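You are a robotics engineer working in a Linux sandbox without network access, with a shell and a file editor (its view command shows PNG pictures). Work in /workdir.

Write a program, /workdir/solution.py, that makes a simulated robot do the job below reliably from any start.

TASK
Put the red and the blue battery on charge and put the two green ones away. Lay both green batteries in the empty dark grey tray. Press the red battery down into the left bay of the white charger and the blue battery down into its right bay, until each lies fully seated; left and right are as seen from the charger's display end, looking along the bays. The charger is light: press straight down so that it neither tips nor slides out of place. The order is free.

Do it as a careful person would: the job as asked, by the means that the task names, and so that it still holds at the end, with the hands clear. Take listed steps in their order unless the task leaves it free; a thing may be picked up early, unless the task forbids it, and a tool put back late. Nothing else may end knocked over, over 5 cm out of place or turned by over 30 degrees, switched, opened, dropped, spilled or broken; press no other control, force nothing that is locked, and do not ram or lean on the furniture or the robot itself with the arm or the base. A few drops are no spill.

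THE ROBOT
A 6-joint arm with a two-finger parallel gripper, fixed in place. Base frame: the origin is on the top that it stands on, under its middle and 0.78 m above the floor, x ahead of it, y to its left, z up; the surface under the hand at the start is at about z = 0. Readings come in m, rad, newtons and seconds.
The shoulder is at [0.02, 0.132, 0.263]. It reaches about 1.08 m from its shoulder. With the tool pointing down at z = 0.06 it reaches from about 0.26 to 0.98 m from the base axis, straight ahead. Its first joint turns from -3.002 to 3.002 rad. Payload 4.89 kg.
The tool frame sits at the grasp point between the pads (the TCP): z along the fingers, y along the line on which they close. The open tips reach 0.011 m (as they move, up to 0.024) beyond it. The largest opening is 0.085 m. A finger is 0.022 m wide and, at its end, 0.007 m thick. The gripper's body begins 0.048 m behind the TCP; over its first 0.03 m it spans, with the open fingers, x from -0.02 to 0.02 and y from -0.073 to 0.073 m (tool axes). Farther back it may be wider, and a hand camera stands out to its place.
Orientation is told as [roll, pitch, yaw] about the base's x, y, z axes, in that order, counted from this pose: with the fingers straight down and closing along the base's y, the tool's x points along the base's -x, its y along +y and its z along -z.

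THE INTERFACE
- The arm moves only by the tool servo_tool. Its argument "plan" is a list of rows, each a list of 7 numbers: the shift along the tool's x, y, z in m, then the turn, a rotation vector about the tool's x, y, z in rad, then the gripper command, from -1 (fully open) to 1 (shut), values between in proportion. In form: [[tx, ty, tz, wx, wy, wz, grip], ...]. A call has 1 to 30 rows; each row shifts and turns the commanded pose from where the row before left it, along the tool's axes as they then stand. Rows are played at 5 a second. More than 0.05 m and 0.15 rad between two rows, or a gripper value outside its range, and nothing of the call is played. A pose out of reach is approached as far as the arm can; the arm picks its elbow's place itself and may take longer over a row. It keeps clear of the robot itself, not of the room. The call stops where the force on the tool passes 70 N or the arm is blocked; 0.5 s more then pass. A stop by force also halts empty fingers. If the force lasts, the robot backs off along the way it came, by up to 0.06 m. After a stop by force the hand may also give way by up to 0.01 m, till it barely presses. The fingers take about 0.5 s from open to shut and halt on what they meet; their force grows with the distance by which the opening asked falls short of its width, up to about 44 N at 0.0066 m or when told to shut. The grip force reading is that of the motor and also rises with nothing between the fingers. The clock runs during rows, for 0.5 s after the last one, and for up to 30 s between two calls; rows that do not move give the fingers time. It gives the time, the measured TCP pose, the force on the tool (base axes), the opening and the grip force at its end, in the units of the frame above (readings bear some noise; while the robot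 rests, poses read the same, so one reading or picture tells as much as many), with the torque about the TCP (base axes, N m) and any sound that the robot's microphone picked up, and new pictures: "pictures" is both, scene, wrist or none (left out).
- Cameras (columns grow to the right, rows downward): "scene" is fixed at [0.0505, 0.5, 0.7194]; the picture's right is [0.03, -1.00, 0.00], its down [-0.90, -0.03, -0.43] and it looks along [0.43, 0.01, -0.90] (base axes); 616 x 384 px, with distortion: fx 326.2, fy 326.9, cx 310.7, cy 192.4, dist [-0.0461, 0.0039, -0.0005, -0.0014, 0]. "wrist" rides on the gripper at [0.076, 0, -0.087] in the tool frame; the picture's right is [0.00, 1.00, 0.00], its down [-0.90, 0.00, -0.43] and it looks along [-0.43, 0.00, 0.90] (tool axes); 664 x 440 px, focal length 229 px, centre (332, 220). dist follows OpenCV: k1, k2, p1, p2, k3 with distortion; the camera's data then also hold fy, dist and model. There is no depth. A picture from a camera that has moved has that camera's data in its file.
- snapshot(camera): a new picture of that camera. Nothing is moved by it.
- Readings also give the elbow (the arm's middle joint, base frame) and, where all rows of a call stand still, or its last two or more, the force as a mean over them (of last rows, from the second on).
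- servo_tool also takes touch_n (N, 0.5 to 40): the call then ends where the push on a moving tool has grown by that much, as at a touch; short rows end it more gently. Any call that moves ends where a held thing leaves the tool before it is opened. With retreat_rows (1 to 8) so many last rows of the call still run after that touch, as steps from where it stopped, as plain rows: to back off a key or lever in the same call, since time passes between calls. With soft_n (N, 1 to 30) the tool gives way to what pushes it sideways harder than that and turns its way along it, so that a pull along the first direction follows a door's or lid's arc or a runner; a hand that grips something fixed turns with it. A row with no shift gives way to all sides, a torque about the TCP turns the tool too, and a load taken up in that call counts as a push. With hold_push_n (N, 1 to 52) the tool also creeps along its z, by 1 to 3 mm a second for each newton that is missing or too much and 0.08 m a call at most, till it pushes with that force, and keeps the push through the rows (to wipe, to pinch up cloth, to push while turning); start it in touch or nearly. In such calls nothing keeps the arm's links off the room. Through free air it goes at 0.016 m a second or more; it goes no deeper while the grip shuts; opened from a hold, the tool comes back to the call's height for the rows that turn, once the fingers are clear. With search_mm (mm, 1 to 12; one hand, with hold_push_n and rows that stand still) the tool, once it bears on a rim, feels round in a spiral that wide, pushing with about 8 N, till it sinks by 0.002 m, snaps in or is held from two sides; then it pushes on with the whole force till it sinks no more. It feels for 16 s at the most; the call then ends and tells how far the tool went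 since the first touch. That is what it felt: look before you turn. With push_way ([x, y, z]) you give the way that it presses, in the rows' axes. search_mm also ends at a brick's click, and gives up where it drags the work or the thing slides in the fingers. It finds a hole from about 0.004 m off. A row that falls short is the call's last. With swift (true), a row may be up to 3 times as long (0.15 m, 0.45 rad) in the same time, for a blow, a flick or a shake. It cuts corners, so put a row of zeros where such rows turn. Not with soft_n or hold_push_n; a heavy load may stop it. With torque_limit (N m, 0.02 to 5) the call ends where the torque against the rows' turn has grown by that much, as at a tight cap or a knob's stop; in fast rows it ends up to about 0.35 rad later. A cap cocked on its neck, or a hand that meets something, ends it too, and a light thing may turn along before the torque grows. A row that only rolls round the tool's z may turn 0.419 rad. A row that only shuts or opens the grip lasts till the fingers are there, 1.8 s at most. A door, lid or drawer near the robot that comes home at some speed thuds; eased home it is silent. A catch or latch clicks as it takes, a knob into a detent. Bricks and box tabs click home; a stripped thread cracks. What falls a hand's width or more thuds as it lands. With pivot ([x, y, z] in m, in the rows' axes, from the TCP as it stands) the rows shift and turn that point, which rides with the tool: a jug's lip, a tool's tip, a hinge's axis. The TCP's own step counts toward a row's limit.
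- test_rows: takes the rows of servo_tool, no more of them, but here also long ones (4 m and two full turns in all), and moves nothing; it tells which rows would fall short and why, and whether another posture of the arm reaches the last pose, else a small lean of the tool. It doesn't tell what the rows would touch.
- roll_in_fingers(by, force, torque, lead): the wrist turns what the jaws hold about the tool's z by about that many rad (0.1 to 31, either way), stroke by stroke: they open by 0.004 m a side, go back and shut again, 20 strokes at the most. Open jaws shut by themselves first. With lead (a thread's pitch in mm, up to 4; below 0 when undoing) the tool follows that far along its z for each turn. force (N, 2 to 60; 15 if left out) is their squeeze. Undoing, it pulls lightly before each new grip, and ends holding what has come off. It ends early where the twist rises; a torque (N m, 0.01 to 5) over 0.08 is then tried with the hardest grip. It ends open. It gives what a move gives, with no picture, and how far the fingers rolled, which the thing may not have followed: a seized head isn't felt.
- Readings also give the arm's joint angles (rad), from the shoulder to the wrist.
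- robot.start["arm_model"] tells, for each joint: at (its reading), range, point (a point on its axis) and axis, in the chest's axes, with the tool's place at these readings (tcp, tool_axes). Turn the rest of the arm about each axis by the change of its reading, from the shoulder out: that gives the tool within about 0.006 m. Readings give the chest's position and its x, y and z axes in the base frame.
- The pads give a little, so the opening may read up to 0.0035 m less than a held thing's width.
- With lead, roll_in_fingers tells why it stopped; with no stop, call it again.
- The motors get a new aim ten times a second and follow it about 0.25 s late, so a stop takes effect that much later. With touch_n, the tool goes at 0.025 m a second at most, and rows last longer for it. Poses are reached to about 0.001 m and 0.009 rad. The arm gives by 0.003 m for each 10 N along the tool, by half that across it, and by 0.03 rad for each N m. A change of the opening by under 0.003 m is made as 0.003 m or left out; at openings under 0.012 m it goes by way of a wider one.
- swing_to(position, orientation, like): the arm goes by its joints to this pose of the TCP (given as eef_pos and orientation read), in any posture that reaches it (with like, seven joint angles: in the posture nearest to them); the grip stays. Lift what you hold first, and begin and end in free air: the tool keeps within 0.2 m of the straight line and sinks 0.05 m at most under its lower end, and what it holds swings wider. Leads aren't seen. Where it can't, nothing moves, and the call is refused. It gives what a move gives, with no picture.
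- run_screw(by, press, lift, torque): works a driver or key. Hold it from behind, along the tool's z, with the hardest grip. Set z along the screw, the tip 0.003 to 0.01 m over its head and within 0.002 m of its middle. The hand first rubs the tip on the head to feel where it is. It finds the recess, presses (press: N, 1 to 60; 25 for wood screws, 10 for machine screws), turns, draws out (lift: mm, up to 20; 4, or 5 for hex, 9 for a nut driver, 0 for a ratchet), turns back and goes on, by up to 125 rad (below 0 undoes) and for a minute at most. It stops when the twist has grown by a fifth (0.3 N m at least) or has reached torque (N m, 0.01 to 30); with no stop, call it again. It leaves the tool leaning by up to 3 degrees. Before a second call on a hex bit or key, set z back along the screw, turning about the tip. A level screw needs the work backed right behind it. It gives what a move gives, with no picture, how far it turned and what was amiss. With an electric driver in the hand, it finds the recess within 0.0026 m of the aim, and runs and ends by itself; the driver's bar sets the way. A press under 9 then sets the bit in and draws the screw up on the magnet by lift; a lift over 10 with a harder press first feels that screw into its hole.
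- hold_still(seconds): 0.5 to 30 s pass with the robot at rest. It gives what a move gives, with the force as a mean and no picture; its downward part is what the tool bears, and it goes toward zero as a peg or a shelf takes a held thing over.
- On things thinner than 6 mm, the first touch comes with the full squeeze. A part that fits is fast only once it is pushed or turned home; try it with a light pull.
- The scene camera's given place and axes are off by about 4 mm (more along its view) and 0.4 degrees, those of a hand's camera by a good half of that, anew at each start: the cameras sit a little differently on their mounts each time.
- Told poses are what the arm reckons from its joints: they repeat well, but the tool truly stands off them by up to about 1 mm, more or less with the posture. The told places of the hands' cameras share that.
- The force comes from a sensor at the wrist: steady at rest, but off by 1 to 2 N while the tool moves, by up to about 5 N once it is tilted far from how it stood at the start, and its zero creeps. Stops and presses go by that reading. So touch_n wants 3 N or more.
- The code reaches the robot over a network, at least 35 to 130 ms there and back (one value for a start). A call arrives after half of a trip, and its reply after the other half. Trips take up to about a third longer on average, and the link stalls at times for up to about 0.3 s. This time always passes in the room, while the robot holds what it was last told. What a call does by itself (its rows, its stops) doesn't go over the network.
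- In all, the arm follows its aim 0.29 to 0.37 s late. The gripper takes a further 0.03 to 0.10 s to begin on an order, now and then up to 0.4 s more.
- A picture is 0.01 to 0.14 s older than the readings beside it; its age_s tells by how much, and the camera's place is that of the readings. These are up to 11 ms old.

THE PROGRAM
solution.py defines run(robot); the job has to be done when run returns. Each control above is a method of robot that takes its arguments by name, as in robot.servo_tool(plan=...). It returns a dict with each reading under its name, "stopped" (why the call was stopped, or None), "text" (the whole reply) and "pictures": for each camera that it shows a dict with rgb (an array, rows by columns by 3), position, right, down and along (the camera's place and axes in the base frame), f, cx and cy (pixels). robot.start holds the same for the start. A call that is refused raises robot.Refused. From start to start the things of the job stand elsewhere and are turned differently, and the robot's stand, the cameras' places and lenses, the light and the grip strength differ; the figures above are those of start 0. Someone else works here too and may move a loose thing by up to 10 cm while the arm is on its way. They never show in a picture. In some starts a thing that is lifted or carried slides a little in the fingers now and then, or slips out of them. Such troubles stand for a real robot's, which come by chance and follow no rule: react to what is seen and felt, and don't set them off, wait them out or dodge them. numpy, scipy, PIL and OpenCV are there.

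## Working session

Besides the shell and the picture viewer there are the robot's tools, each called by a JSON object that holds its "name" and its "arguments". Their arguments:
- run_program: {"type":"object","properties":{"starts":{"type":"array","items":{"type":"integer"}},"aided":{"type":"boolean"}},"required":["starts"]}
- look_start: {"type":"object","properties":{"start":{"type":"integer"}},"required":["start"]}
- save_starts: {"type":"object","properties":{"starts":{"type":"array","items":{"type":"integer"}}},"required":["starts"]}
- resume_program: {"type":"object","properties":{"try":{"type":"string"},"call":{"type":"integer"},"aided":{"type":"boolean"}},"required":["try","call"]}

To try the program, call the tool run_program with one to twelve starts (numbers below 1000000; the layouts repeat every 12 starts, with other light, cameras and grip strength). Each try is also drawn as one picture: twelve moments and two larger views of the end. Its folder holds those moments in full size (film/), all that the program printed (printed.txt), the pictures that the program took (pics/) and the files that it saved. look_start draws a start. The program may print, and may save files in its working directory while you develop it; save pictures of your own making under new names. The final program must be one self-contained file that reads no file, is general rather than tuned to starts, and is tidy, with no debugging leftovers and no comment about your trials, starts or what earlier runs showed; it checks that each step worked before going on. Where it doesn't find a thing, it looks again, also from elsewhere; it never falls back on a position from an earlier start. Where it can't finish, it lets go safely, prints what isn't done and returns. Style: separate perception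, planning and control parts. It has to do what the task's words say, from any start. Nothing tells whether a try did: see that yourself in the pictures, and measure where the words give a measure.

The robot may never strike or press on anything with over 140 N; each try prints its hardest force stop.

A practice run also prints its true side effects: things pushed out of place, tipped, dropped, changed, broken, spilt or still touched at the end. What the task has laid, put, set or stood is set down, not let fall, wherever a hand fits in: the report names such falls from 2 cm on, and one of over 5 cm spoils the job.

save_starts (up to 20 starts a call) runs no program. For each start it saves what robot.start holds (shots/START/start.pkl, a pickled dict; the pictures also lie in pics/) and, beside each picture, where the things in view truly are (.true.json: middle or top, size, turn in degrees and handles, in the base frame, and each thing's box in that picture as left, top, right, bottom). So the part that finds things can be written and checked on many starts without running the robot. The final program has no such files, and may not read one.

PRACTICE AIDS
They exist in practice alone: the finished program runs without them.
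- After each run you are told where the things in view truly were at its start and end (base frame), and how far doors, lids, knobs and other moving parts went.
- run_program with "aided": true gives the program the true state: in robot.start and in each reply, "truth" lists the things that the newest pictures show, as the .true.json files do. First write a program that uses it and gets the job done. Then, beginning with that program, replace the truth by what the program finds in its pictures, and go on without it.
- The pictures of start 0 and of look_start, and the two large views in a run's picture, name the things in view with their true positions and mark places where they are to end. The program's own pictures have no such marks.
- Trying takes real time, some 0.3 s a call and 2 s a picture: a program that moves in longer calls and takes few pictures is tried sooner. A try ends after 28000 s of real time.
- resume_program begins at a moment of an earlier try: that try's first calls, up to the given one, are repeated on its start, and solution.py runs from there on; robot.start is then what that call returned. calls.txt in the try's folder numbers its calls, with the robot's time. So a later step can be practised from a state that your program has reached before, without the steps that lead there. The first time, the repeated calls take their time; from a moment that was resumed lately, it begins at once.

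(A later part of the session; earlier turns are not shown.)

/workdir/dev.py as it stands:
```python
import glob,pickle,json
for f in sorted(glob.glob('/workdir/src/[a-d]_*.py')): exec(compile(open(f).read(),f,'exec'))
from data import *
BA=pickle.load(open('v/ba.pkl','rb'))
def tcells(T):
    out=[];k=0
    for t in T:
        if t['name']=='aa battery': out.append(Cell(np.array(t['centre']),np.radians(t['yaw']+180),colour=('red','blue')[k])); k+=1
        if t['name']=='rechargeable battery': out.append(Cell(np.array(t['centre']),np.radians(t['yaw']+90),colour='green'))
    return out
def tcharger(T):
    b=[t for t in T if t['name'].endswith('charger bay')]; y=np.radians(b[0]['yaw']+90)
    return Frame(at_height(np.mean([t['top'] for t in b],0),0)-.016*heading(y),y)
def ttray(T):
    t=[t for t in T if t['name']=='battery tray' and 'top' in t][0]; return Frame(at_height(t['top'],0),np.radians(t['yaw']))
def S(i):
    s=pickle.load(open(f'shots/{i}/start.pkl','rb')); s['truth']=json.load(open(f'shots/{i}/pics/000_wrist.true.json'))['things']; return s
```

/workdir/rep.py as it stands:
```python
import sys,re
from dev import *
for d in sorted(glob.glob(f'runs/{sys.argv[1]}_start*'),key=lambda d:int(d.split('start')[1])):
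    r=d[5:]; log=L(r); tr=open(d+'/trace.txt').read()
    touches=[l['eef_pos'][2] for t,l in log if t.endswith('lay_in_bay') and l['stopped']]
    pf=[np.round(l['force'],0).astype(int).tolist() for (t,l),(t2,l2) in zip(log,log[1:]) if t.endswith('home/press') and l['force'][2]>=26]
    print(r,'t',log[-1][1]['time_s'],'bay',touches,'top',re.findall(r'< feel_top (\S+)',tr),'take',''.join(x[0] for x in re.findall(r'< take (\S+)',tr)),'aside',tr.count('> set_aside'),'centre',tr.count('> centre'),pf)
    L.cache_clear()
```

{"name": "run_program", "arguments": {"starts": [12,13,14,15,16,17,18,19,20,21,22,23], "aided": true}}

```text
start 12: the program ran to its end; ended at 321 s after 218 calls; force stops 0; side effects: none; picture: runs/021_start12/film.png
truly, at the start (base frame, m): rechargeable battery middle [-0.001, 0.833, 0.007], turned -30.0 degrees; battery tray top [0.185, 0.85, 0.003], turned -90.0 degrees; rechargeable battery middle [0.018, 0.667, 0.007], turned -105.0 degrees; aa battery middle [0.143, 0.729, 0.007], turned 160.0 degrees; left charger bay top [0.286, 0.748, 0.02], turned -90.0 degrees; aa battery middle [0.166, 0.629, 0.007], turned -40.0 degrees; right charger bay top [0.286, 0.712, 0.02], turned -90.0 degrees; demo cassette middle [0.155, 0.54, 0.005], turned -77.0 degrees; tape rewind key middle [0.169, 0.425, 0.053], slid to -0.0 (shut 0.0, open 0.003)
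truly, at the end (base frame, m): rechargeable battery middle [0.187, 0.874, 0.01], turned -91.0 degrees; battery tray top [0.185, 0.849, 0.003], turned -90.0 degrees; rechargeable battery middle [0.187, 0.829, 0.01], turned -91.0 degrees; aa battery middle [0.286, 0.751, 0.027], turned -179.0 degrees; left charger bay top [0.286, 0.75, 0.02], turned -89.0 degrees; aa battery middle [0.285, 0.715, 0.027], turned -180.0 degrees; right charger bay top [0.287, 0.714, 0.02], turned -89.0 degrees; battery tray middle [0.185, 0.849, 0.007], turned -90.0 degrees; studio mains switch middle [0.376, 0.91, 0.03], turned to 14.0 degrees (shut -14.0, open 14.0); battery charger middle [0.27, 0.731, 0.014], turned -89.0 degrees; charger lead middle [0.375, 0.923, 0.003]; drums cassette middle [0.242, 0.585, 0.005], turned -99.0 degrees; demo cassette middle [0.155, 0.54, 0.005], turned -77.0 degrees; choir cassette middle [0.325, 0.518, 0.005], turned -69.0 degrees; red memory stick middle [0.433, 0.501, 0.004], turned -82.0 degrees; tape rewind key middle [0.169, 0.425, 0.053], slid to -0.0 (shut 0.0, open 0.003)
truly, parts that move: tape rewind key slides from 0 (shut) to 3 (open) mm: -0 at the start, -0 to -0 on the way, -0 at the end; tape play key slides from 0 (shut) to 3 (open) mm: -0 at the start, -0 to -0 on the way, -0 at the end; tape stop key slides from 0 (shut) to 3 (open) mm: -0 at the start, -0 to -0 on the way, -0 at the end; studio mains switch turns from -14 (shut) to 14 (open) degrees: 14 at the start, 14 to 14 on the way, 14 at the end; cassette lid turns from 0 (shut) to 95 (open) degrees: 0 at the start, 0 to 0 on the way, 0 at the end; tape forward key slides from 0 (shut) to 3 (open) mm: -0 at the start, -0 to -0 on the way, -0 at the end
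Done: the red battery pressed into the left bay.
Done: the blue battery pressed into the right bay.
Done: both green batteries laid in the tray.

start 13: the program ran to its end; ended at 343 s after 227 calls; force stops 0; side effects: none; picture: runs/021_start13/film.png
truly, at the start (base frame, m): rechargeable battery middle [0.542, 0.574, 0.007], turned -138.0 degrees; battery tray top [0.732, 0.47, 0.003], turned -135.0 degrees; rechargeable battery middle [0.473, 0.514, 0.007], turned 76.0 degrees; aa battery middle [0.64, 0.425, 0.007], turned -71.0 degrees; left charger bay top [0.731, 0.327, 0.02], turned -135.0 degrees; aa battery middle [0.545, 0.337, 0.007], turned -25.0 degrees; right charger bay top [0.706, 0.301, 0.02], turned -135.0 degrees; tape rewind key middle [0.42, 0.181, 0.053], slid to -0.0 (shut 0.0, open 0.003); tape play key middle [0.399, 0.16, 0.053], slid to -0.0 (shut 0.0, open 0.003); tape stop key middle [0.378, 0.139, 0.053], slid to -0.0 (shut 0.0, open 0.003); tape forward key middle [0.356, 0.117, 0.053], slid to -0.0 (shut 0.0, open 0.003); demo cassette middle [0.491, 0.272, 0.005], turned -122.0 degrees; orange memory stick middle [0.263, 0.072, 0.004], turned -173.0 degrees
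truly, at the end (base frame, m): rechargeable battery middle [0.747, 0.483, 0.01], turned 45.0 degrees; battery tray top [0.732, 0.469, 0.003], turned -135.0 degrees; rechargeable battery middle [0.715, 0.451, 0.01], turned 45.0 degrees; aa battery middle [0.731, 0.326, 0.027], turned 135.0 degrees; left charger bay top [0.731, 0.327, 0.02], turned -135.0 degrees; aa battery middle [0.706, 0.302, 0.027], turned 135.0 degrees; right charger bay top [0.706, 0.301, 0.02], turned -135.0 degrees; battery tray middle [0.732, 0.469, 0.007], turned -135.0 degrees; studio mains switch middle [0.909, 0.378, 0.03], turned to 14.0 degrees (shut -14.0, open 14.0); battery charger middle [0.707, 0.325, 0.014], turned -135.0 degrees; charger lead middle [0.917, 0.387, 0.003]; drums cassette middle [0.585, 0.243, 0.005], turned -144.0 degrees; demo cassette middle [0.491, 0.272, 0.005], turned -122.0 degrees; choir cassette middle [0.596, 0.136, 0.005], turned -114.0 degrees; red memory stick middle [0.66, 0.048, 0.004], turned -127.0 degrees; tape rewind key middle [0.42, 0.181, 0.053], slid to -0.0 (shut 0.0, open 0.003)
truly, parts that move: tape rewind key slides from 0 (shut) to 3 (open) mm: -0 at the start, -0 to -0 on the way, -0 at the end; tape play key slides from 0 (shut) to 3 (open) mm: -0 at the start, -0 to -0 on the way, -0 at the end; tape stop key slides from 0 (shut) to 3 (open) mm: -0 at the start, -0 to -0 on the way, -0 at the end; tape forward key slides from 0 (shut) to 3 (open) mm: -0 at the start, -0 to -0 on the way, -0 at the end; studio mains switch turns from -14 (shut) to 14 (open) degrees: 14 at the start, 14 to 14 on the way, 14 at the end; cassette lid turns from 0 (shut) to 95 (open) degrees: 0 at the start, 0 to 0 on the way, 0 at the end
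Done: the red battery pressed into the left bay.
Done: the blue battery pressed into the right bay.
Done: both green batteries laid in the tray.

start 14: the program ran to its end; ended at 341 s after 247 calls; force stops 0; side effects: none; picture: runs/021_start14/film.png
truly, at the start (base frame, m): rechargeable battery middle [0.511, 0.639, 0.007], turned 25.0 degrees; battery tray top [0.732, 0.47, 0.003], turned -135.0 degrees; rechargeable battery middle [0.474, 0.494, 0.007], turned -141.0 degrees; aa battery middle [0.597, 0.423, 0.007], turned -162.0 degrees; left charger bay top [0.731, 0.327, 0.02], turned -135.0 degrees; aa battery middle [0.512, 0.363, 0.007], turned 161.0 degrees; right charger bay top [0.706, 0.301, 0.02], turned -135.0 degrees; demo cassette middle [0.491, 0.272, 0.005], turned -122.0 degrees
truly, at the end (base frame, m): rechargeable battery middle [0.749, 0.484, 0.01], turned 45.0 degrees; battery tray top [0.732, 0.47, 0.003], turned -135.0 degrees; rechargeable battery middle [0.724, 0.46, 0.01], turned -135.0 degrees; aa battery middle [0.731, 0.326, 0.027], turned 135.0 degrees; left charger bay top [0.731, 0.327, 0.02], turned -135.0 degrees; aa battery middle [0.706, 0.302, 0.027], turned 135.0 degrees; right charger bay top [0.706, 0.301, 0.02], turned -135.0 degrees; battery tray middle [0.732, 0.47, 0.007], turned -135.0 degrees; battery charger middle [0.707, 0.325, 0.014], turned -135.0 degrees; drums cassette middle [0.585, 0.243, 0.005], turned -144.0 degrees; demo cassette middle [0.491, 0.272, 0.005], turned -122.0 degrees; choir cassette middle [0.596, 0.136, 0.005], turned -114.0 degrees; tape rewind key middle [0.42, 0.181, 0.053], slid to -0.0 (shut 0.0, open 0.003)
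truly, parts that move: tape rewind key slides from 0 (shut) to 3 (open) mm: -0 at the start, -0 to -0 on the way, -0 at the end; tape play key slides from 0 (shut) to 3 (open) mm: -0 at the start, -0 to -0 on the way, -0 at the end; studio mains switch turns from -14 (shut) to 14 (open) degrees: 14 at the start, 14 to 14 on the way, 14 at the end; tape stop key slides from 0 (shut) to 3 (open) mm: -0 at the start, -0 to -0 on the way, -0 at the end; cassette lid turns from 0 (shut) to 95 (open) degrees: 0 at the start, 0 to 0 on the way, 0 at the end; tape forward key slides from 0 (shut) to 3 (open) mm: -0 at the start, -0 to -0 on the way, -0 at the end
Setback: the battery slipped out of the fingers.
Done: the red battery pressed into the left bay.
Done: the blue battery pressed into the right bay.
Done: both green batteries laid in the tray.

start 15: the program ran to its end; ended at 315 s after 220 calls; force stops 0; side effects: none; picture: runs/021_start15/film.png
truly, at the start (base frame, m): rechargeable battery middle [0.65, 0.603, 0.007], turned -156.0 degrees; battery tray top [0.767, 0.506, 0.003], turned -135.0 degrees; rechargeable battery middle [0.503, 0.54, 0.007], turned -7.0 degrees; aa battery middle [0.647, 0.455, 0.007], turned 13.0 degrees; left charger bay top [0.767, 0.362, 0.02], turned -135.0 degrees; aa battery middle [0.601, 0.381, 0.007], turned -12.0 degrees; right charger bay top [0.741, 0.337, 0.02], turned -135.0 degrees; tape rewind key middle [0.455, 0.216, 0.053], slid to -0.0 (shut 0.0, open 0.003); tape play key middle [0.434, 0.195, 0.053], slid to -0.0 (shut 0.0, open 0.003)
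truly, at the end (base frame, m): rechargeable battery middle [0.784, 0.52, 0.01], turned -135.0 degrees; battery tray top [0.768, 0.506, 0.003], turned -135.0 degrees; rechargeable battery middle [0.755, 0.49, 0.01], turned 45.0 degrees; aa battery middle [0.766, 0.362, 0.027], turned 136.0 degrees; left charger bay top [0.767, 0.362, 0.02], turned -135.0 degrees; aa battery middle [0.741, 0.337, 0.027], turned 135.0 degrees; right charger bay top [0.741, 0.337, 0.02], turned -135.0 degrees; battery tray middle [0.768, 0.506, 0.007], turned -135.0 degrees; battery charger middle [0.743, 0.361, 0.014], turned -135.0 degrees; charger lead middle [0.952, 0.422, 0.003]; drums cassette middle [0.62, 0.278, 0.005], turned -144.0 degrees; demo cassette middle [0.527, 0.308, 0.005], turned -122.0 degrees; choir cassette middle [0.631, 0.172, 0.005], turned -114.0 degrees; tape rewind key middle [0.455, 0.216, 0.053], slid to -0.0 (shut 0.0, open 0.003)
truly, parts that move: tape rewind key slides from 0 (shut) to 3 (open) mm: -0 at the start, -0 to -0 on the way, -0 at the end; tape play key slides from 0 (shut) to 3 (open) mm: -0 at the start, -0 to -0 on the way, -0 at the end; studio mains switch turns from -14 (shut) to 14 (open) degrees: 14 at the start, 14 to 14 on the way, 14 at the end; cassette lid turns from 0 (shut) to 95 (open) degrees: 0 at the start, 0 to 0 on the way, 0 at the end; tape stop key slides from 0 (shut) to 3 (open) mm: -0 at the start, -0 to -0 on the way, -0 at the end; tape forward key slides from 0 (shut) to 3 (open) mm: -0 at the start, -0 to -0 on the way, -0 at the end
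Done: the red battery pressed into the left bay.
Done: the blue battery pressed into the right bay.
Done: both green batteries laid in the tray.

start 16: the program ran to its end; ended at 312 s after 213 calls; force stops 0; side effects: none; picture: runs/021_start16/film.png
truly, at the start (base frame, m): rechargeable battery middle [0.498, 0.56, 0.007], turned -156.0 degrees; battery tray top [0.732, 0.47, 0.003], turned -135.0 degrees; rechargeable battery middle [0.45, 0.508, 0.007], turned -99.0 degrees; aa battery middle [0.599, 0.408, 0.007], turned -4.0 degrees; left charger bay top [0.731, 0.327, 0.02], turned -135.0 degrees; aa battery middle [0.535, 0.329, 0.007], turned -43.0 degrees; right charger bay top [0.706, 0.301, 0.02], turned -135.0 degrees; tape rewind key middle [0.42, 0.181, 0.053], slid to -0.0 (shut 0.0, open 0.003); tape play key middle [0.399, 0.16, 0.053], slid to -0.0 (shut 0.0, open 0.003); tape stop key middle [0.378, 0.139, 0.053], slid to -0.0 (shut 0.0, open 0.003); tape forward key middle [0.356, 0.117, 0.053], slid to -0.0 (shut 0.0, open 0.003); demo cassette middle [0.491, 0.272, 0.005], turned -122.0 degrees
truly, at the end (base frame, m): rechargeable battery middle [0.749, 0.487, 0.01], turned -135.0 degrees; battery tray top [0.732, 0.47, 0.003], turned -135.0 degrees; rechargeable battery middle [0.713, 0.451, 0.01], turned -135.0 degrees; aa battery middle [0.732, 0.328, 0.027], turned 135.0 degrees; left charger bay top [0.731, 0.327, 0.02], turned -135.0 degrees; aa battery middle [0.707, 0.302, 0.027], turned 135.0 degrees; right charger bay top [0.706, 0.301, 0.02], turned -135.0 degrees; battery tray middle [0.732, 0.47, 0.007], turned -135.0 degrees; studio mains switch middle [0.909, 0.378, 0.03], turned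 to 14.0 degrees (shut -14.0, open 14.0); battery charger middle [0.707, 0.325, 0.014], turned -135.0 degrees; charger lead middle [0.917, 0.387, 0.003]; drums cassette middle [0.585, 0.243, 0.005], turned -144.0 degrees; demo cassette middle [0.496, 0.276, 0.005], turned -122.0 degrees; choir cassette middle [0.596, 0.136, 0.005], turned -114.0 degrees; red memory stick middle [0.66, 0.048, 0.004], turned -127.0 degrees; tape rewind key middle [0.42, 0.181, 0.053], slid to -0.0 (shut 0.0, open 0.003)
truly, parts that move: tape rewind key slides from 0 (shut) to 3 (open) mm: -0 at the start, -0 to -0 on the way, -0 at the end; tape play key slides from 0 (shut) to 3 (open) mm: -0 at the start, -0 to -0 on the way, -0 at the end; tape stop key slides from 0 (shut) to 3 (open) mm: -0 at the start, -0 to -0 on the way, -0 at the end; tape forward key slides from 0 (shut) to 3 (open) mm: -0 at the start, -0 to -0 on the way, -0 at the end; studio mains switch turns from -14 (shut) to 14 (open) degrees: 14 at the start, 14 to 14 on the way, 14 at the end; top pedestal drawer slides from 0 (shut) to 455 (open) mm: 0 at the start, 0 to 0 on the way, 0 at the end; cassette lid turns from 0 (shut) to 95 (open) degrees: 0 at the start, 0 to 0 on the way, 0 at the end
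Done: the red battery pressed into the left bay.
Done: the blue battery pressed into the right bay.
Done: both green batteries laid in the tray.

start 17: the program ran to its end; ended at 318 s after 218 calls; force stops 0; side effects: none; picture: runs/021_start17/film.png
truly, at the start (base frame, m): rechargeable battery middle [0.011, 0.837, 0.007], turned 1.0 degrees; battery tray top [0.185, 0.85, 0.003], turned -90.0 degrees; rechargeable battery middle [0.02, 0.7, 0.007], turned -90.0 degrees; aa battery middle [0.155, 0.759, 0.007], turned 80.0 degrees; left charger bay top [0.286, 0.748, 0.02], turned -90.0 degrees; aa battery middle [0.153, 0.681, 0.007], turned -14.0 degrees; right charger bay top [0.286, 0.712, 0.02], turned -90.0 degrees
truly, at the end (base frame, m): rechargeable battery middle [0.187, 0.875, 0.01], turned 89.0 degrees; battery tray top [0.185, 0.851, 0.003], turned -90.0 degrees; rechargeable battery middle [0.186, 0.826, 0.01], turned -91.0 degrees; aa battery middle [0.287, 0.711, 0.027], turned 180.0 degrees; right charger bay top [0.286, 0.712, 0.02], turned -90.0 degrees; battery tray middle [0.185, 0.851, 0.007], turned -90.0 degrees; battery charger middle [0.27, 0.73, 0.014], turned -90.0 degrees; studio mains switch middle [0.376, 0.91, 0.03], turned to 14.0 degrees (shut -14.0, open 14.0); charger lead middle [0.375, 0.922, 0.003]; drums cassette middle [0.242, 0.585, 0.005], turned -99.0 degrees; demo cassette middle [0.155, 0.54, 0.005], turned -77.0 degrees
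truly, parts that move: studio mains switch turns from -14 (shut) to 14 (open) degrees: 14 at the start, 14 to 14 on the way, 14 at the end; tape rewind key slides from 0 (shut) to 3 (open) mm: -0 at the start, -0 to -0 on the way, -0 at the end; tape play key slides from 0 (shut) to 3 (open) mm: -0 at the start, -0 to -0 on the way, -0 at the end; tape stop key slides from 0 (shut) to 3 (open) mm: -0 at the start, -0 to -0 on the way, -0 at the end; cassette lid turns from 0 (shut) to 95 (open) degrees: 0 at the start, 0 to 0 on the way, 0 at the end
Done: the red battery pressed into the left bay.
Done: the blue battery pressed into the right bay.
Done: both green batteries laid in the tray.

start 18: the program ran to its end; ended at 311 s after 214 calls; force stops 0; side effects: none; picture: runs/021_start18/film.png
truly, at the start (base frame, m): rechargeable battery middle [0.505, 0.582, 0.007], turned -122.0 degrees; battery tray top [0.696, 0.435, 0.003], turned -135.0 degrees; rechargeable battery middle [0.472, 0.467, 0.007], turned 17.0 degrees; aa battery middle [0.573, 0.403, 0.007], turned -135.0 degrees; left charger bay top [0.696, 0.291, 0.02], turned -135.0 degrees; aa battery middle [0.491, 0.32, 0.007], turned -42.0 degrees; right charger bay top [0.67, 0.266, 0.02], turned -135.0 degrees; tape rewind key middle [0.385, 0.146, 0.053], slid to -0.0 (shut 0.0, open 0.003); demo cassette middle [0.456, 0.237, 0.005], turned -122.0 degrees; tape play key middle [0.363, 0.125, 0.053], slid to -0.0 (shut 0.0, open 0.003); tape stop key middle [0.342, 0.103, 0.053], slid to -0.0 (shut 0.0, open 0.003); tape forward key middle [0.321, 0.082, 0.053], slid to -0.0 (shut 0.0, open 0.003); drums cassette middle [0.549, 0.207, 0.005], turned -144.0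 degrees; cassette lid middle [0.414, 0.053, 0.052], turned to 0.0 degrees (shut 0.0, open 95.0); cassette recorder middle [0.424, 0.043, 0.025], turned -135.0 degrees; orange memory stick middle [0.227, 0.037, 0.004], turned -173.0 degrees
truly, at the end (base frame, m): rechargeable battery middle [0.711, 0.447, 0.01], turned -135.0 degrees; battery tray top [0.697, 0.435, 0.003], turned -135.0 degrees; rechargeable battery middle [0.68, 0.416, 0.01], turned 45.0 degrees; aa battery middle [0.695, 0.291, 0.027], turned 135.0 degrees; left charger bay top [0.696, 0.291, 0.02], turned -135.0 degrees; aa battery middle [0.669, 0.265, 0.027], turned 135.0 degrees; right charger bay top [0.67, 0.266, 0.02], turned -135.0 degrees; battery tray middle [0.697, 0.435, 0.007], turned -135.0 degrees; studio mains switch middle [0.874, 0.343, 0.03], turned to 14.0 degrees (shut -14.0, open 14.0); battery charger middle [0.672, 0.29, 0.014], turned -135.0 degrees; charger lead middle [0.881, 0.352, 0.003]; drums cassette middle [0.549, 0.207, 0.005], turned -144.0 degrees; demo cassette middle [0.456, 0.237, 0.005], turned -122.0 degrees; choir cassette middle [0.561, 0.101, 0.005], turned -114.0 degrees; red memory stick middle [0.625, 0.013, 0.004], turned -127.0 degrees; tape rewind key middle [0.385, 0.146, 0.053], slid to -0.0 (shut 0.0, open 0.003)
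truly, parts that move: tape rewind key slides from 0 (shut) to 3 (open) mm: -0 at the start, -0 to -0 on the way, -0 at the end; tape play key slides from 0 (shut) to 3 (open) mm: -0 at the start, -0 to -0 on the way, -0 at the end; tape stop key slides from 0 (shut) to 3 (open) mm: -0 at the start, -0 to -0 on the way, -0 at the end; tape forward key slides from 0 (shut) to 3 (open) mm: -0 at the start, -0 to -0 on the way, -0 at the end; cassette lid turns from 0 (shut) to 95 (open) degrees: 0 at the start, 0 to 0 on the way, 0 at the end; studio mains switch turns from -14 (shut) to 14 (open) degrees: 14 at the start, 14 to 14 on the way, 14 at the end
Done: the red battery pressed into the left bay.
Done: the blue battery pressed into the right bay.
Done: both green batteries laid in the tray.

start 19: the program ran to its end; ended at 319 s after 213 calls; force stops 0; side effects: none; picture: runs/021_start19/film.png
truly, at the start (base frame, m): rechargeable battery middle [0.079, 0.78, 0.007], turned 118.0 degrees; battery tray top [0.185, 0.85, 0.003], turned -90.0 degrees; rechargeable battery middle [0.018, 0.689, 0.007], turned 56.0 degrees; aa battery middle [0.159, 0.734, 0.007], turned -93.0 degrees; left charger bay top [0.286, 0.748, 0.02], turned -90.0 degrees; aa battery middle [0.135, 0.623, 0.007], turned -37.0 degrees; right charger bay top [0.286, 0.712, 0.02], turned -90.0 degrees
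truly, at the end (base frame, m): rechargeable battery middle [0.187, 0.829, 0.01], turned 89.0 degrees; battery tray top [0.185, 0.851, 0.003], turned -90.0 degrees; rechargeable battery middle [0.187, 0.875, 0.01], turned 89.0 degrees; aa battery middle [0.286, 0.749, 0.027], turned 180.0 degrees; left charger bay top [0.287, 0.748, 0.02], turned -90.0 degrees; aa battery middle [0.287, 0.711, 0.027], turned 180.0 degrees; right charger bay top [0.287, 0.712, 0.02], turned -90.0 degrees; battery tray middle [0.185, 0.851, 0.007], turned -90.0 degrees; studio mains switch middle [0.376, 0.91, 0.03], turned to 14.0 degrees (shut -14.0, open 14.0); battery charger middle [0.271, 0.73, 0.014], turned -90.0 degrees; charger lead middle [0.375, 0.922, 0.003]; drums cassette middle [0.242, 0.585, 0.005], turned -99.0 degrees; demo cassette middle [0.155, 0.54, 0.005], turned -77.0 degrees; choir cassette middle [0.325, 0.518, 0.005], turned -69.0 degrees; red memory stick middle [0.433, 0.501, 0.004], turned -82.0 degrees; tape rewind key middle [0.169, 0.425, 0.053], slid to -0.0 (shut 0.0, open 0.003)
truly, parts that move: tape rewind key slides from 0 (shut) to 3 (open) mm: -0 at the start, -0 to -0 on the way, -0 at the end; studio mains switch turns from -14 (shut) to 14 (open) degrees: 14 at the start, 14 to 14 on the way, 14 at the end; tape play key slides from 0 (shut) to 3 (open) mm: -0 at the start, -0 to -0 on the way, -0 at the end; cassette lid turns from 0 (shut) to 95 (open) degrees: 0 at the start, 0 to 0 on the way, 0 at the end; tape stop key slides from 0 (shut) to 3 (open) mm: -0 at the start, -0 to -0 on the way, -0 at the end; tape forward key slides from 0 (shut) to 3 (open) mm: -0 at the start, -0 to -0 on the way, -0 at the end
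Done: the red battery pressed into the left bay.
Done: the blue battery pressed into the right bay.
Done: both green batteries laid in the tray.

start 20: the program ran to its end; ended at 373 s after 262 calls; force stops 0; side effects: none; picture: runs/021_start20/film.png
truly, at the start (base frame, m): rechargeable battery middle [0.023, 0.785, 0.007], turned 174.0 degrees; battery tray top [0.185, 0.8, 0.003], turned -90.0 degrees; rechargeable battery middle [0.017, 0.657, 0.007], turned -63.0 degrees; aa battery middle [0.134, 0.705, 0.007], turned 128.0 degrees; left charger bay top [0.286, 0.698, 0.02], turned -90.0 degrees; aa battery middle [0.136, 0.627, 0.007], turned 129.0 degrees; right charger bay top [0.286, 0.662, 0.02], turned -90.0 degrees; cassette lid middle [0.255, 0.33, 0.052], turned to 0.0 degrees (shut 0.0, open 95.0); copy key middle [0.35, 0.143, 0.036], slid to -0.0 (shut 0.0, open 0.002); cassette recorder middle [0.27, 0.33, 0.025], turned -90.0 degrees; back-up dock middle [0.375, 0.165, 0.017], turned -101.0 degrees; tape forward key middle [0.169, 0.285, 0.053], slid to -0.0 (shut 0.0, open 0.003); test key middle [0.201, 0.14, 0.043], slid to -0.0 (shut 0.0, open 0.002); tape stop key middle [0.169, 0.315, 0.053], slid to -0.0 (shut 0.0, open 0.003); cable tester middle [0.222, 0.145, 0.02], turned -77.0 degrees; tape play key middle [0.169, 0.345, 0.053], slid to -0.0 (shut 0.0, open 0.003)
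truly, at the end (base frame, m): rechargeable battery middle [0.188, 0.824, 0.01], turned 89.0 degrees; battery tray top [0.185, 0.8, 0.003], turned -90.0 degrees; rechargeable battery middle [0.185, 0.777, 0.01], turned 89.0 degrees; aa battery middle [0.287, 0.697, 0.027], turned -180.0 degrees; left charger bay top [0.286, 0.698, 0.02], turned -90.0 degrees; aa battery middle [0.286, 0.664, 0.027], turned -180.0 degrees; right charger bay top [0.286, 0.662, 0.02], turned -90.0 degrees; battery tray middle [0.185, 0.8, 0.007], turned -90.0 degrees; studio mains switch middle [0.376, 0.86, 0.03], turned to 14.0 degrees (shut -14.0, open 14.0); battery charger middle [0.27, 0.68, 0.014], turned -90.0 degrees; charger lead middle [0.375, 0.872, 0.003]; drums cassette middle [0.242, 0.535, 0.005], turned -99.0 degrees; demo cassette middle [0.155, 0.49, 0.005], turned -77.0 degrees; choir cassette middle [0.325, 0.468, 0.005], turned -69.0 degrees; red memory stick middle [0.433, 0.451, 0.004], turned -82.0 degrees; tape rewind key middle [0.169, 0.375, 0.053], slid to -0.0 (shut 0.0, open 0.003)
truly, parts that move: cassette lid turns from 0 (shut) to 95 (open) degrees: 0 at the start, 0 to 0 on the way, 0 at the end; copy key slides from 0 (shut) to 2 (open) mm: -0 at the start, -0 to -0 on the way, -0 at the end; tape forward key slides from 0 (shut) to 3 (open) mm: -0 at the start, -0 to -0 on the way, -0 at the end; test key slides from 0 (shut) to 2 (open) mm: -0 at the start, -0 to -0 on the way, -0 at the end; tape stop key slides from 0 (shut) to 3 (open) mm: -0 at the start, -0 to -0 on the way, -0 at the end; tape play key slides from 0 (shut) to 3 (open) mm: -0 at the start, -0 to -0 on the way, -0 at the end; tape rewind key slides from 0 (shut) to 3 (open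) mm: -0 at the start, -0 to -0 on the way, -0 at the end; studio mains switch turns from -14 (shut) to 14 (open) degrees: 14 at the start, 14 to 14 on the way, 14 at the end
Setback: the battery slipped out of the fingers.
Done: the red battery pressed into the left bay.
Done: the blue battery pressed into the right bay.
Done: both green batteries laid in the tray.

start 21: the program ran to its end; ended at 324 s after 231 calls; force stops 0; side effects: none; picture: runs/021_start21/film.png
truly, at the start (base frame, m): rechargeable battery middle [0.513, 0.589, 0.007], turned -178.0 degrees; battery tray top [0.732, 0.47, 0.003], turned -135.0 degrees; rechargeable battery middle [0.445, 0.536, 0.007], turned 114.0 degrees; aa battery middle [0.614, 0.465, 0.007], turned 176.0 degrees; left charger bay top [0.731, 0.327, 0.02], turned -135.0 degrees; aa battery middle [0.558, 0.399, 0.007], turned -174.0 degrees; right charger bay top [0.706, 0.301, 0.02], turned -135.0 degrees
truly, at the end (base frame, m): rechargeable battery middle [0.746, 0.483, 0.01], turned 45.0 degrees; battery tray top [0.732, 0.47, 0.003], turned -135.0 degrees; rechargeable battery middle [0.715, 0.452, 0.01], turned 45.0 degrees; aa battery middle [0.73, 0.326, 0.027], turned 135.0 degrees; left charger bay top [0.731, 0.327, 0.02], turned -135.0 degrees; aa battery middle [0.706, 0.3, 0.027], turned 135.0 degrees; right charger bay top [0.706, 0.301, 0.02], turned -135.0 degrees; battery tray middle [0.732, 0.47, 0.007], turned -135.0 degrees; battery charger middle [0.707, 0.325, 0.014], turned -135.0 degrees; studio mains switch middle [0.909, 0.378, 0.03], turned to 14.0 degrees (shut -14.0, open 14.0); charger lead middle [0.917, 0.387, 0.003]; drums cassette middle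 [0.585, 0.243, 0.005], turned -144.0 degrees; demo cassette middle [0.491, 0.272, 0.005], turned -122.0 degrees; choir cassette middle [0.596, 0.136, 0.005], turned -114.0 degrees; tape rewind key middle [0.42, 0.181, 0.053], slid to -0.0 (shut 0.0, open 0.003)
truly, parts that move: tape rewind key slides from 0 (shut) to 3 (open) mm: -0 at the start, -0 to -0 on the way, -0 at the end; tape play key slides from 0 (shut) to 3 (open) mm: -0 at the start, -0 to -0 on the way, -0 at the end; studio mains switch turns from -14 (shut) to 14 (open) degrees: 14 at the start, 14 to 14 on the way, 14 at the end; tape stop key slides from 0 (shut) to 3 (open) mm: -0 at the start, -0 to -0 on the way, -0 at the end; cassette lid turns from 0 (shut) to 95 (open) degrees: 0 at the start, 0 to 0 on the way, 0 at the end; tape forward key slides from 0 (shut) to 3 (open) mm: -0 at the start, -0 to -0 on the way, -0 at the end
Done: the red battery pressed into the left bay.
Done: the blue battery pressed into the right bay.
Done: both green batteries laid in the tray.

start 22: the program ran to its end; ended at 305 s after 217 calls; force stops 0; side effects: none; picture: runs/021_start22/film.png
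truly, at the start (base frame, m): rechargeable battery middle [0.552, 0.617, 0.007], turned -5.0 degrees; battery tray top [0.767, 0.506, 0.003], turned -135.0 degrees; rechargeable battery middle [0.481, 0.574, 0.007], turned -12.0 degrees; aa battery middle [0.643, 0.458, 0.007], turned -178.0 degrees; left charger bay top [0.767, 0.362, 0.02], turned -135.0 degrees; aa battery middle [0.581, 0.388, 0.007], turned 146.0 degrees; right charger bay top [0.741, 0.337, 0.02], turned -135.0 degrees; copy key middle [0.42, -0.076, 0.036], slid to -0.0 (shut 0.0, open 0.002); test key middle [0.312, 0.028, 0.043], slid to -0.0 (shut 0.0, open 0.002); cable tester middle [0.33, 0.016, 0.02], turned -122.0 degrees; back-up dock middle [0.453, -0.078, 0.017], turned -146.0 degrees; cassette lid middle [0.485, 0.124, 0.052], turned to 0.0 degrees (shut 0.0, open 95.0); tape forward key middle [0.392, 0.153, 0.053], slid to -0.0 (shut 0.0, open 0.003); red patch lead middle [0.318, -0.17, 0.003]; dock lead middle [0.504, -0.155, 0.007]; cassette recorder middle [0.495, 0.113, 0.025], turned -135.0 degrees
truly, at the end (base frame, m): rechargeable battery middle [0.787, 0.523, 0.01], turned 45.0 degrees; battery tray top [0.768, 0.506, 0.003], turned -135.0 degrees; rechargeable battery middle [0.757, 0.491, 0.01], turned 45.0 degrees; aa battery middle [0.767, 0.364, 0.027], turned 135.0 degrees; left charger bay top [0.767, 0.362, 0.02], turned -135.0 degrees; aa battery middle [0.742, 0.337, 0.027], turned 137.0 degrees; right charger bay top [0.741, 0.337, 0.02], turned -135.0 degrees; battery tray middle [0.768, 0.506, 0.007], turned -135.0 degrees; battery charger middle [0.743, 0.361, 0.014], turned -135.0 degrees; studio mains switch middle [0.945, 0.413, 0.03], turned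 to 14.0 degrees (shut -14.0, open 14.0); charger lead middle [0.952, 0.422, 0.003]; drums cassette middle [0.62, 0.278, 0.005], turned -144.0 degrees; demo cassette middle [0.527, 0.308, 0.005], turned -122.0 degrees; choir cassette middle [0.631, 0.172, 0.005], turned -114.0 degrees; tape rewind key middle [0.455, 0.216, 0.053], slid to -0.0 (shut 0.0, open 0.003); top pedestal drawer middle [0.645, 0.458, -0.277], slid to 0.0 (shut 0.0, open 0.455)
truly, parts that move: copy key slides from 0 (shut) to 2 (open) mm: -0 at the start, -0 to -0 on the way, -0 at the end; test key slides from 0 (shut) to 2 (open) mm: -0 at the start, -0 to -0 on the way, -0 at the end; cassette lid turns from 0 (shut) to 95 (open) degrees: 0 at the start, 0 to 0 on the way, 0 at the end; tape forward key slides from 0 (shut) to 3 (open) mm: -0 at the start, -0 to -0 on the way, -0 at the end; tape rewind key slides from 0 (shut) to 3 (open) mm: -0 at the start, -0 to -0 on the way, -0 at the end; tape play key slides from 0 (shut) to 3 (open) mm: -0 at the start, -0 to -0 on the way, -0 at the end; tape stop key slides from 0 (shut) to 3 (open) mm: -0 at the start, -0 to -0 on the way, -0 at the end; studio mains switch turns from -14 (shut) to 14 (open) degrees: 14 at the start, 14 to 14 on the way, 14 at the end
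Done: the red battery pressed into the left bay.
Done: the blue battery pressed into the right bay.
Done: both green batteries laid in the tray.

start 23: the program ran to its end; ended at 306 s after 217 calls; force stops 0; side effects: none; picture: runs/021_start23/film.png
truly, at the start (base frame, m): rechargeable battery middle [0.014, 0.819, 0.007], turned 159.0 degrees; battery tray top [0.185, 0.85, 0.003], turned -90.0 degrees; rechargeable battery middle [0.02, 0.7, 0.007], turned -90.0 degrees; aa battery middle [0.138, 0.757, 0.007], turned -120.0 degrees; left charger bay top [0.286, 0.748, 0.02], turned -90.0 degrees; aa battery middle [0.13, 0.636, 0.007], turned 53.0 degrees; right charger bay top [0.286, 0.712, 0.02], turned -90.0 degrees; cassette lid middle [0.255, 0.38, 0.052], turned to 0.0 degrees (shut 0.0, open 95.0); tape play key middle [0.169, 0.395, 0.053], slid to -0.0 (shut 0.0, open 0.003); tape rewind key middle [0.169, 0.425, 0.053], slid to -0.0 (shut 0.0, open 0.003); tape stop key middle [0.169, 0.365, 0.053], slid to -0.0 (shut 0.0, open 0.003); tape forward key middle [0.169, 0.335, 0.053], slid to -0.0 (shut 0.0, open 0.003); cassette recorder middle [0.27, 0.38, 0.025], turned -90.0 degrees; choir cassette middle [0.325, 0.518, 0.005], turned -69.0 degrees; demo cassette middle [0.155, 0.54, 0.005], turned -77.0 degrees; test key middle [0.201, 0.19, 0.043], slid to -0.0 (shut 0.0, open 0.002)
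truly, at the end (base frame, m): rechargeable battery middle [0.187, 0.867, 0.01], turned 89.0 degrees; battery tray top [0.185, 0.849, 0.003], turned -90.0 degrees; rechargeable battery middle [0.186, 0.827, 0.01], turned -91.0 degrees; aa battery middle [0.285, 0.748, 0.027], turned -180.0 degrees; left charger bay top [0.286, 0.748, 0.02], turned -90.0 degrees; aa battery middle [0.286, 0.711, 0.027], turned -179.0 degrees; right charger bay top [0.286, 0.712, 0.02], turned -90.0 degrees; battery tray middle [0.185, 0.849, 0.007], turned -90.0 degrees; studio mains switch middle [0.376, 0.91, 0.03], turned to 14.0 degrees (shut -14.0, open 14.0); battery charger middle [0.27, 0.73, 0.014], turned -90.0 degrees; charger lead middle [0.375, 0.922, 0.003]; drums cassette middle [0.242, 0.585, 0.005], turned -99.0 degrees; demo cassette middle [0.155, 0.54, 0.005], turned -77.0 degrees; choir cassette middle [0.325, 0.518, 0.005], turned -69.0 degrees; red memory stick middle [0.433, 0.501, 0.004], turned -82.0 degrees; tape rewind key middle [0.169, 0.425, 0.053], slid to -0.0 (shut 0.0, open 0.003)
truly, parts that move: cassette lid turns from 0 (shut) to 95 (open) degrees: 0 at the start, 0 to 0 on the way, 0 at the end; tape play key slides from 0 (shut) to 3 (open) mm: -0 at the start, -0 to -0 on the way, -0 at the end; tape rewind key slides from 0 (shut) to 3 (open) mm: -0 at the start, -0 to -0 on the way, -0 at the end; tape stop key slides from 0 (shut) to 3 (open) mm: -0 at the start, -0 to -0 on the way, -0 at the end; tape forward key slides from 0 (shut) to 3 (open) mm: -0 at the start, -0 to -0 on the way, -0 at the end; test key slides from 0 (shut) to 2 (open) mm: -0 at the start, -0 to -0 on the way, -0 at the end; studio mains switch turns from -14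 (shut) to 14 (open) degrees: 14 at the start, 14 to 14 on the way, 14 at the end
Done: the red battery pressed into the left bay.
Done: the blue battery pressed into the right bay.
Done: both green batteries laid in the tray.
```

```bash
cd /workdir && cat build.sh && python3 rep.py 021 2>&1 | tail -80 && wc -l src/*.py
```

```text
cd /workdir
cat src/[a-e]_*.py > solution.py
[ "$1" = dev ] && cat wrap.py $2 >> solution.py
python3 -m py_compile solution.py; wc -l solution.py
021_start12 t 321.4 bay [0.053, 0.0529] top ['0.0003', '0.0001', '-0.0003', '-0.0002'] take TTTT aside 0 centre 0 [[-2, -4, 28], [-2, -2, 26]]
021_start13 t 343.0 bay [0.0523, 0.0524] top ['-0.0004', '-0.0004', '-0.0006', '-0.0008'] take TTTFT aside 0 centre 0 [[-2, -2, 26], [-2, 0, 27]]
021_start14 t 340.5 bay [0.0526, 0.0525] top ['-0.0003', '-0.0001', '-0.0007', '-0.0003'] take TTTTT aside 0 centre 0 [[-3, -2, 26], [-2, 0, 27]]
021_start15 t 315.2 bay [0.0521, 0.052] top ['-0.0008', '-0.0006', '-0.0013', '-0.0011'] take TTTT aside 0 centre 0 [[-4, -1, 27], [-4, -1, 28]]
021_start16 t 311.5 bay [0.0522, 0.0523] top ['-0.0003', '-0.0007', '-0.0010', '-0.0010'] take TTTT aside 0 centre 0 [[-1, -1, 27], [-3, -2, 27]]
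021_start17 t 318.4 bay [0.0526, 0.0524] top ['-0.0002', '-0.0003', '-0.0006', '-0.0006'] take TTTT aside 0 centre 0 [[-1, -3, 27], [0, 0, 27]]
021_start18 t 311.1 bay [0.0517, 0.0519] top ['-0.0010', '-0.0011', '-0.0017', '-0.0017'] take TTTT aside 0 centre 0 [[-4, -1, 28], [-5, -1, 26]]
021_start19 t 318.6 bay [0.0528, 0.0524] top ['-0.0000', '-0.0002', '-0.0007', '-0.0007'] take TTTT aside 0 centre 0 [[0, -4, 26], [-2, -2, 27]]
021_start20 t 372.5 bay [0.0511, 0.0513] top ['-0.0016', '-0.0019', '-0.0022', '-0.0021'] take TTFTTT aside 0 centre 0 [[-2, -4, 27], [-1, -4, 27]]
021_start21 t 323.7 bay [0.0524, 0.0522] top ['-0.0008', '-0.0003', '-0.0008', '-0.0010'] take TTTFT aside 0 centre 0 [[-3, 0, 27], [-3, -1, 28]]
021_start22 t 305.2 bay [0.0522, 0.0525] top ['-0.0002', '-0.0005', '-0.0009', '-0.0010'] take TTTT aside 0 centre 0 [[-2, -1, 26], [-3, -1, 26]]
021_start23 t 305.5 bay [0.0522, 0.0523] top ['-0.0008', '-0.0006', '-0.0011', '-0.0012'] take TTTT aside 0 centre 0 [[-2, -3, 28], [-2, -4, 28]]
  108 src/a_head.py
  416 src/b_perception.py
  125 src/c_planning.py
  125 src/d_control.py
  397 src/e_job.py
 1171 total
```

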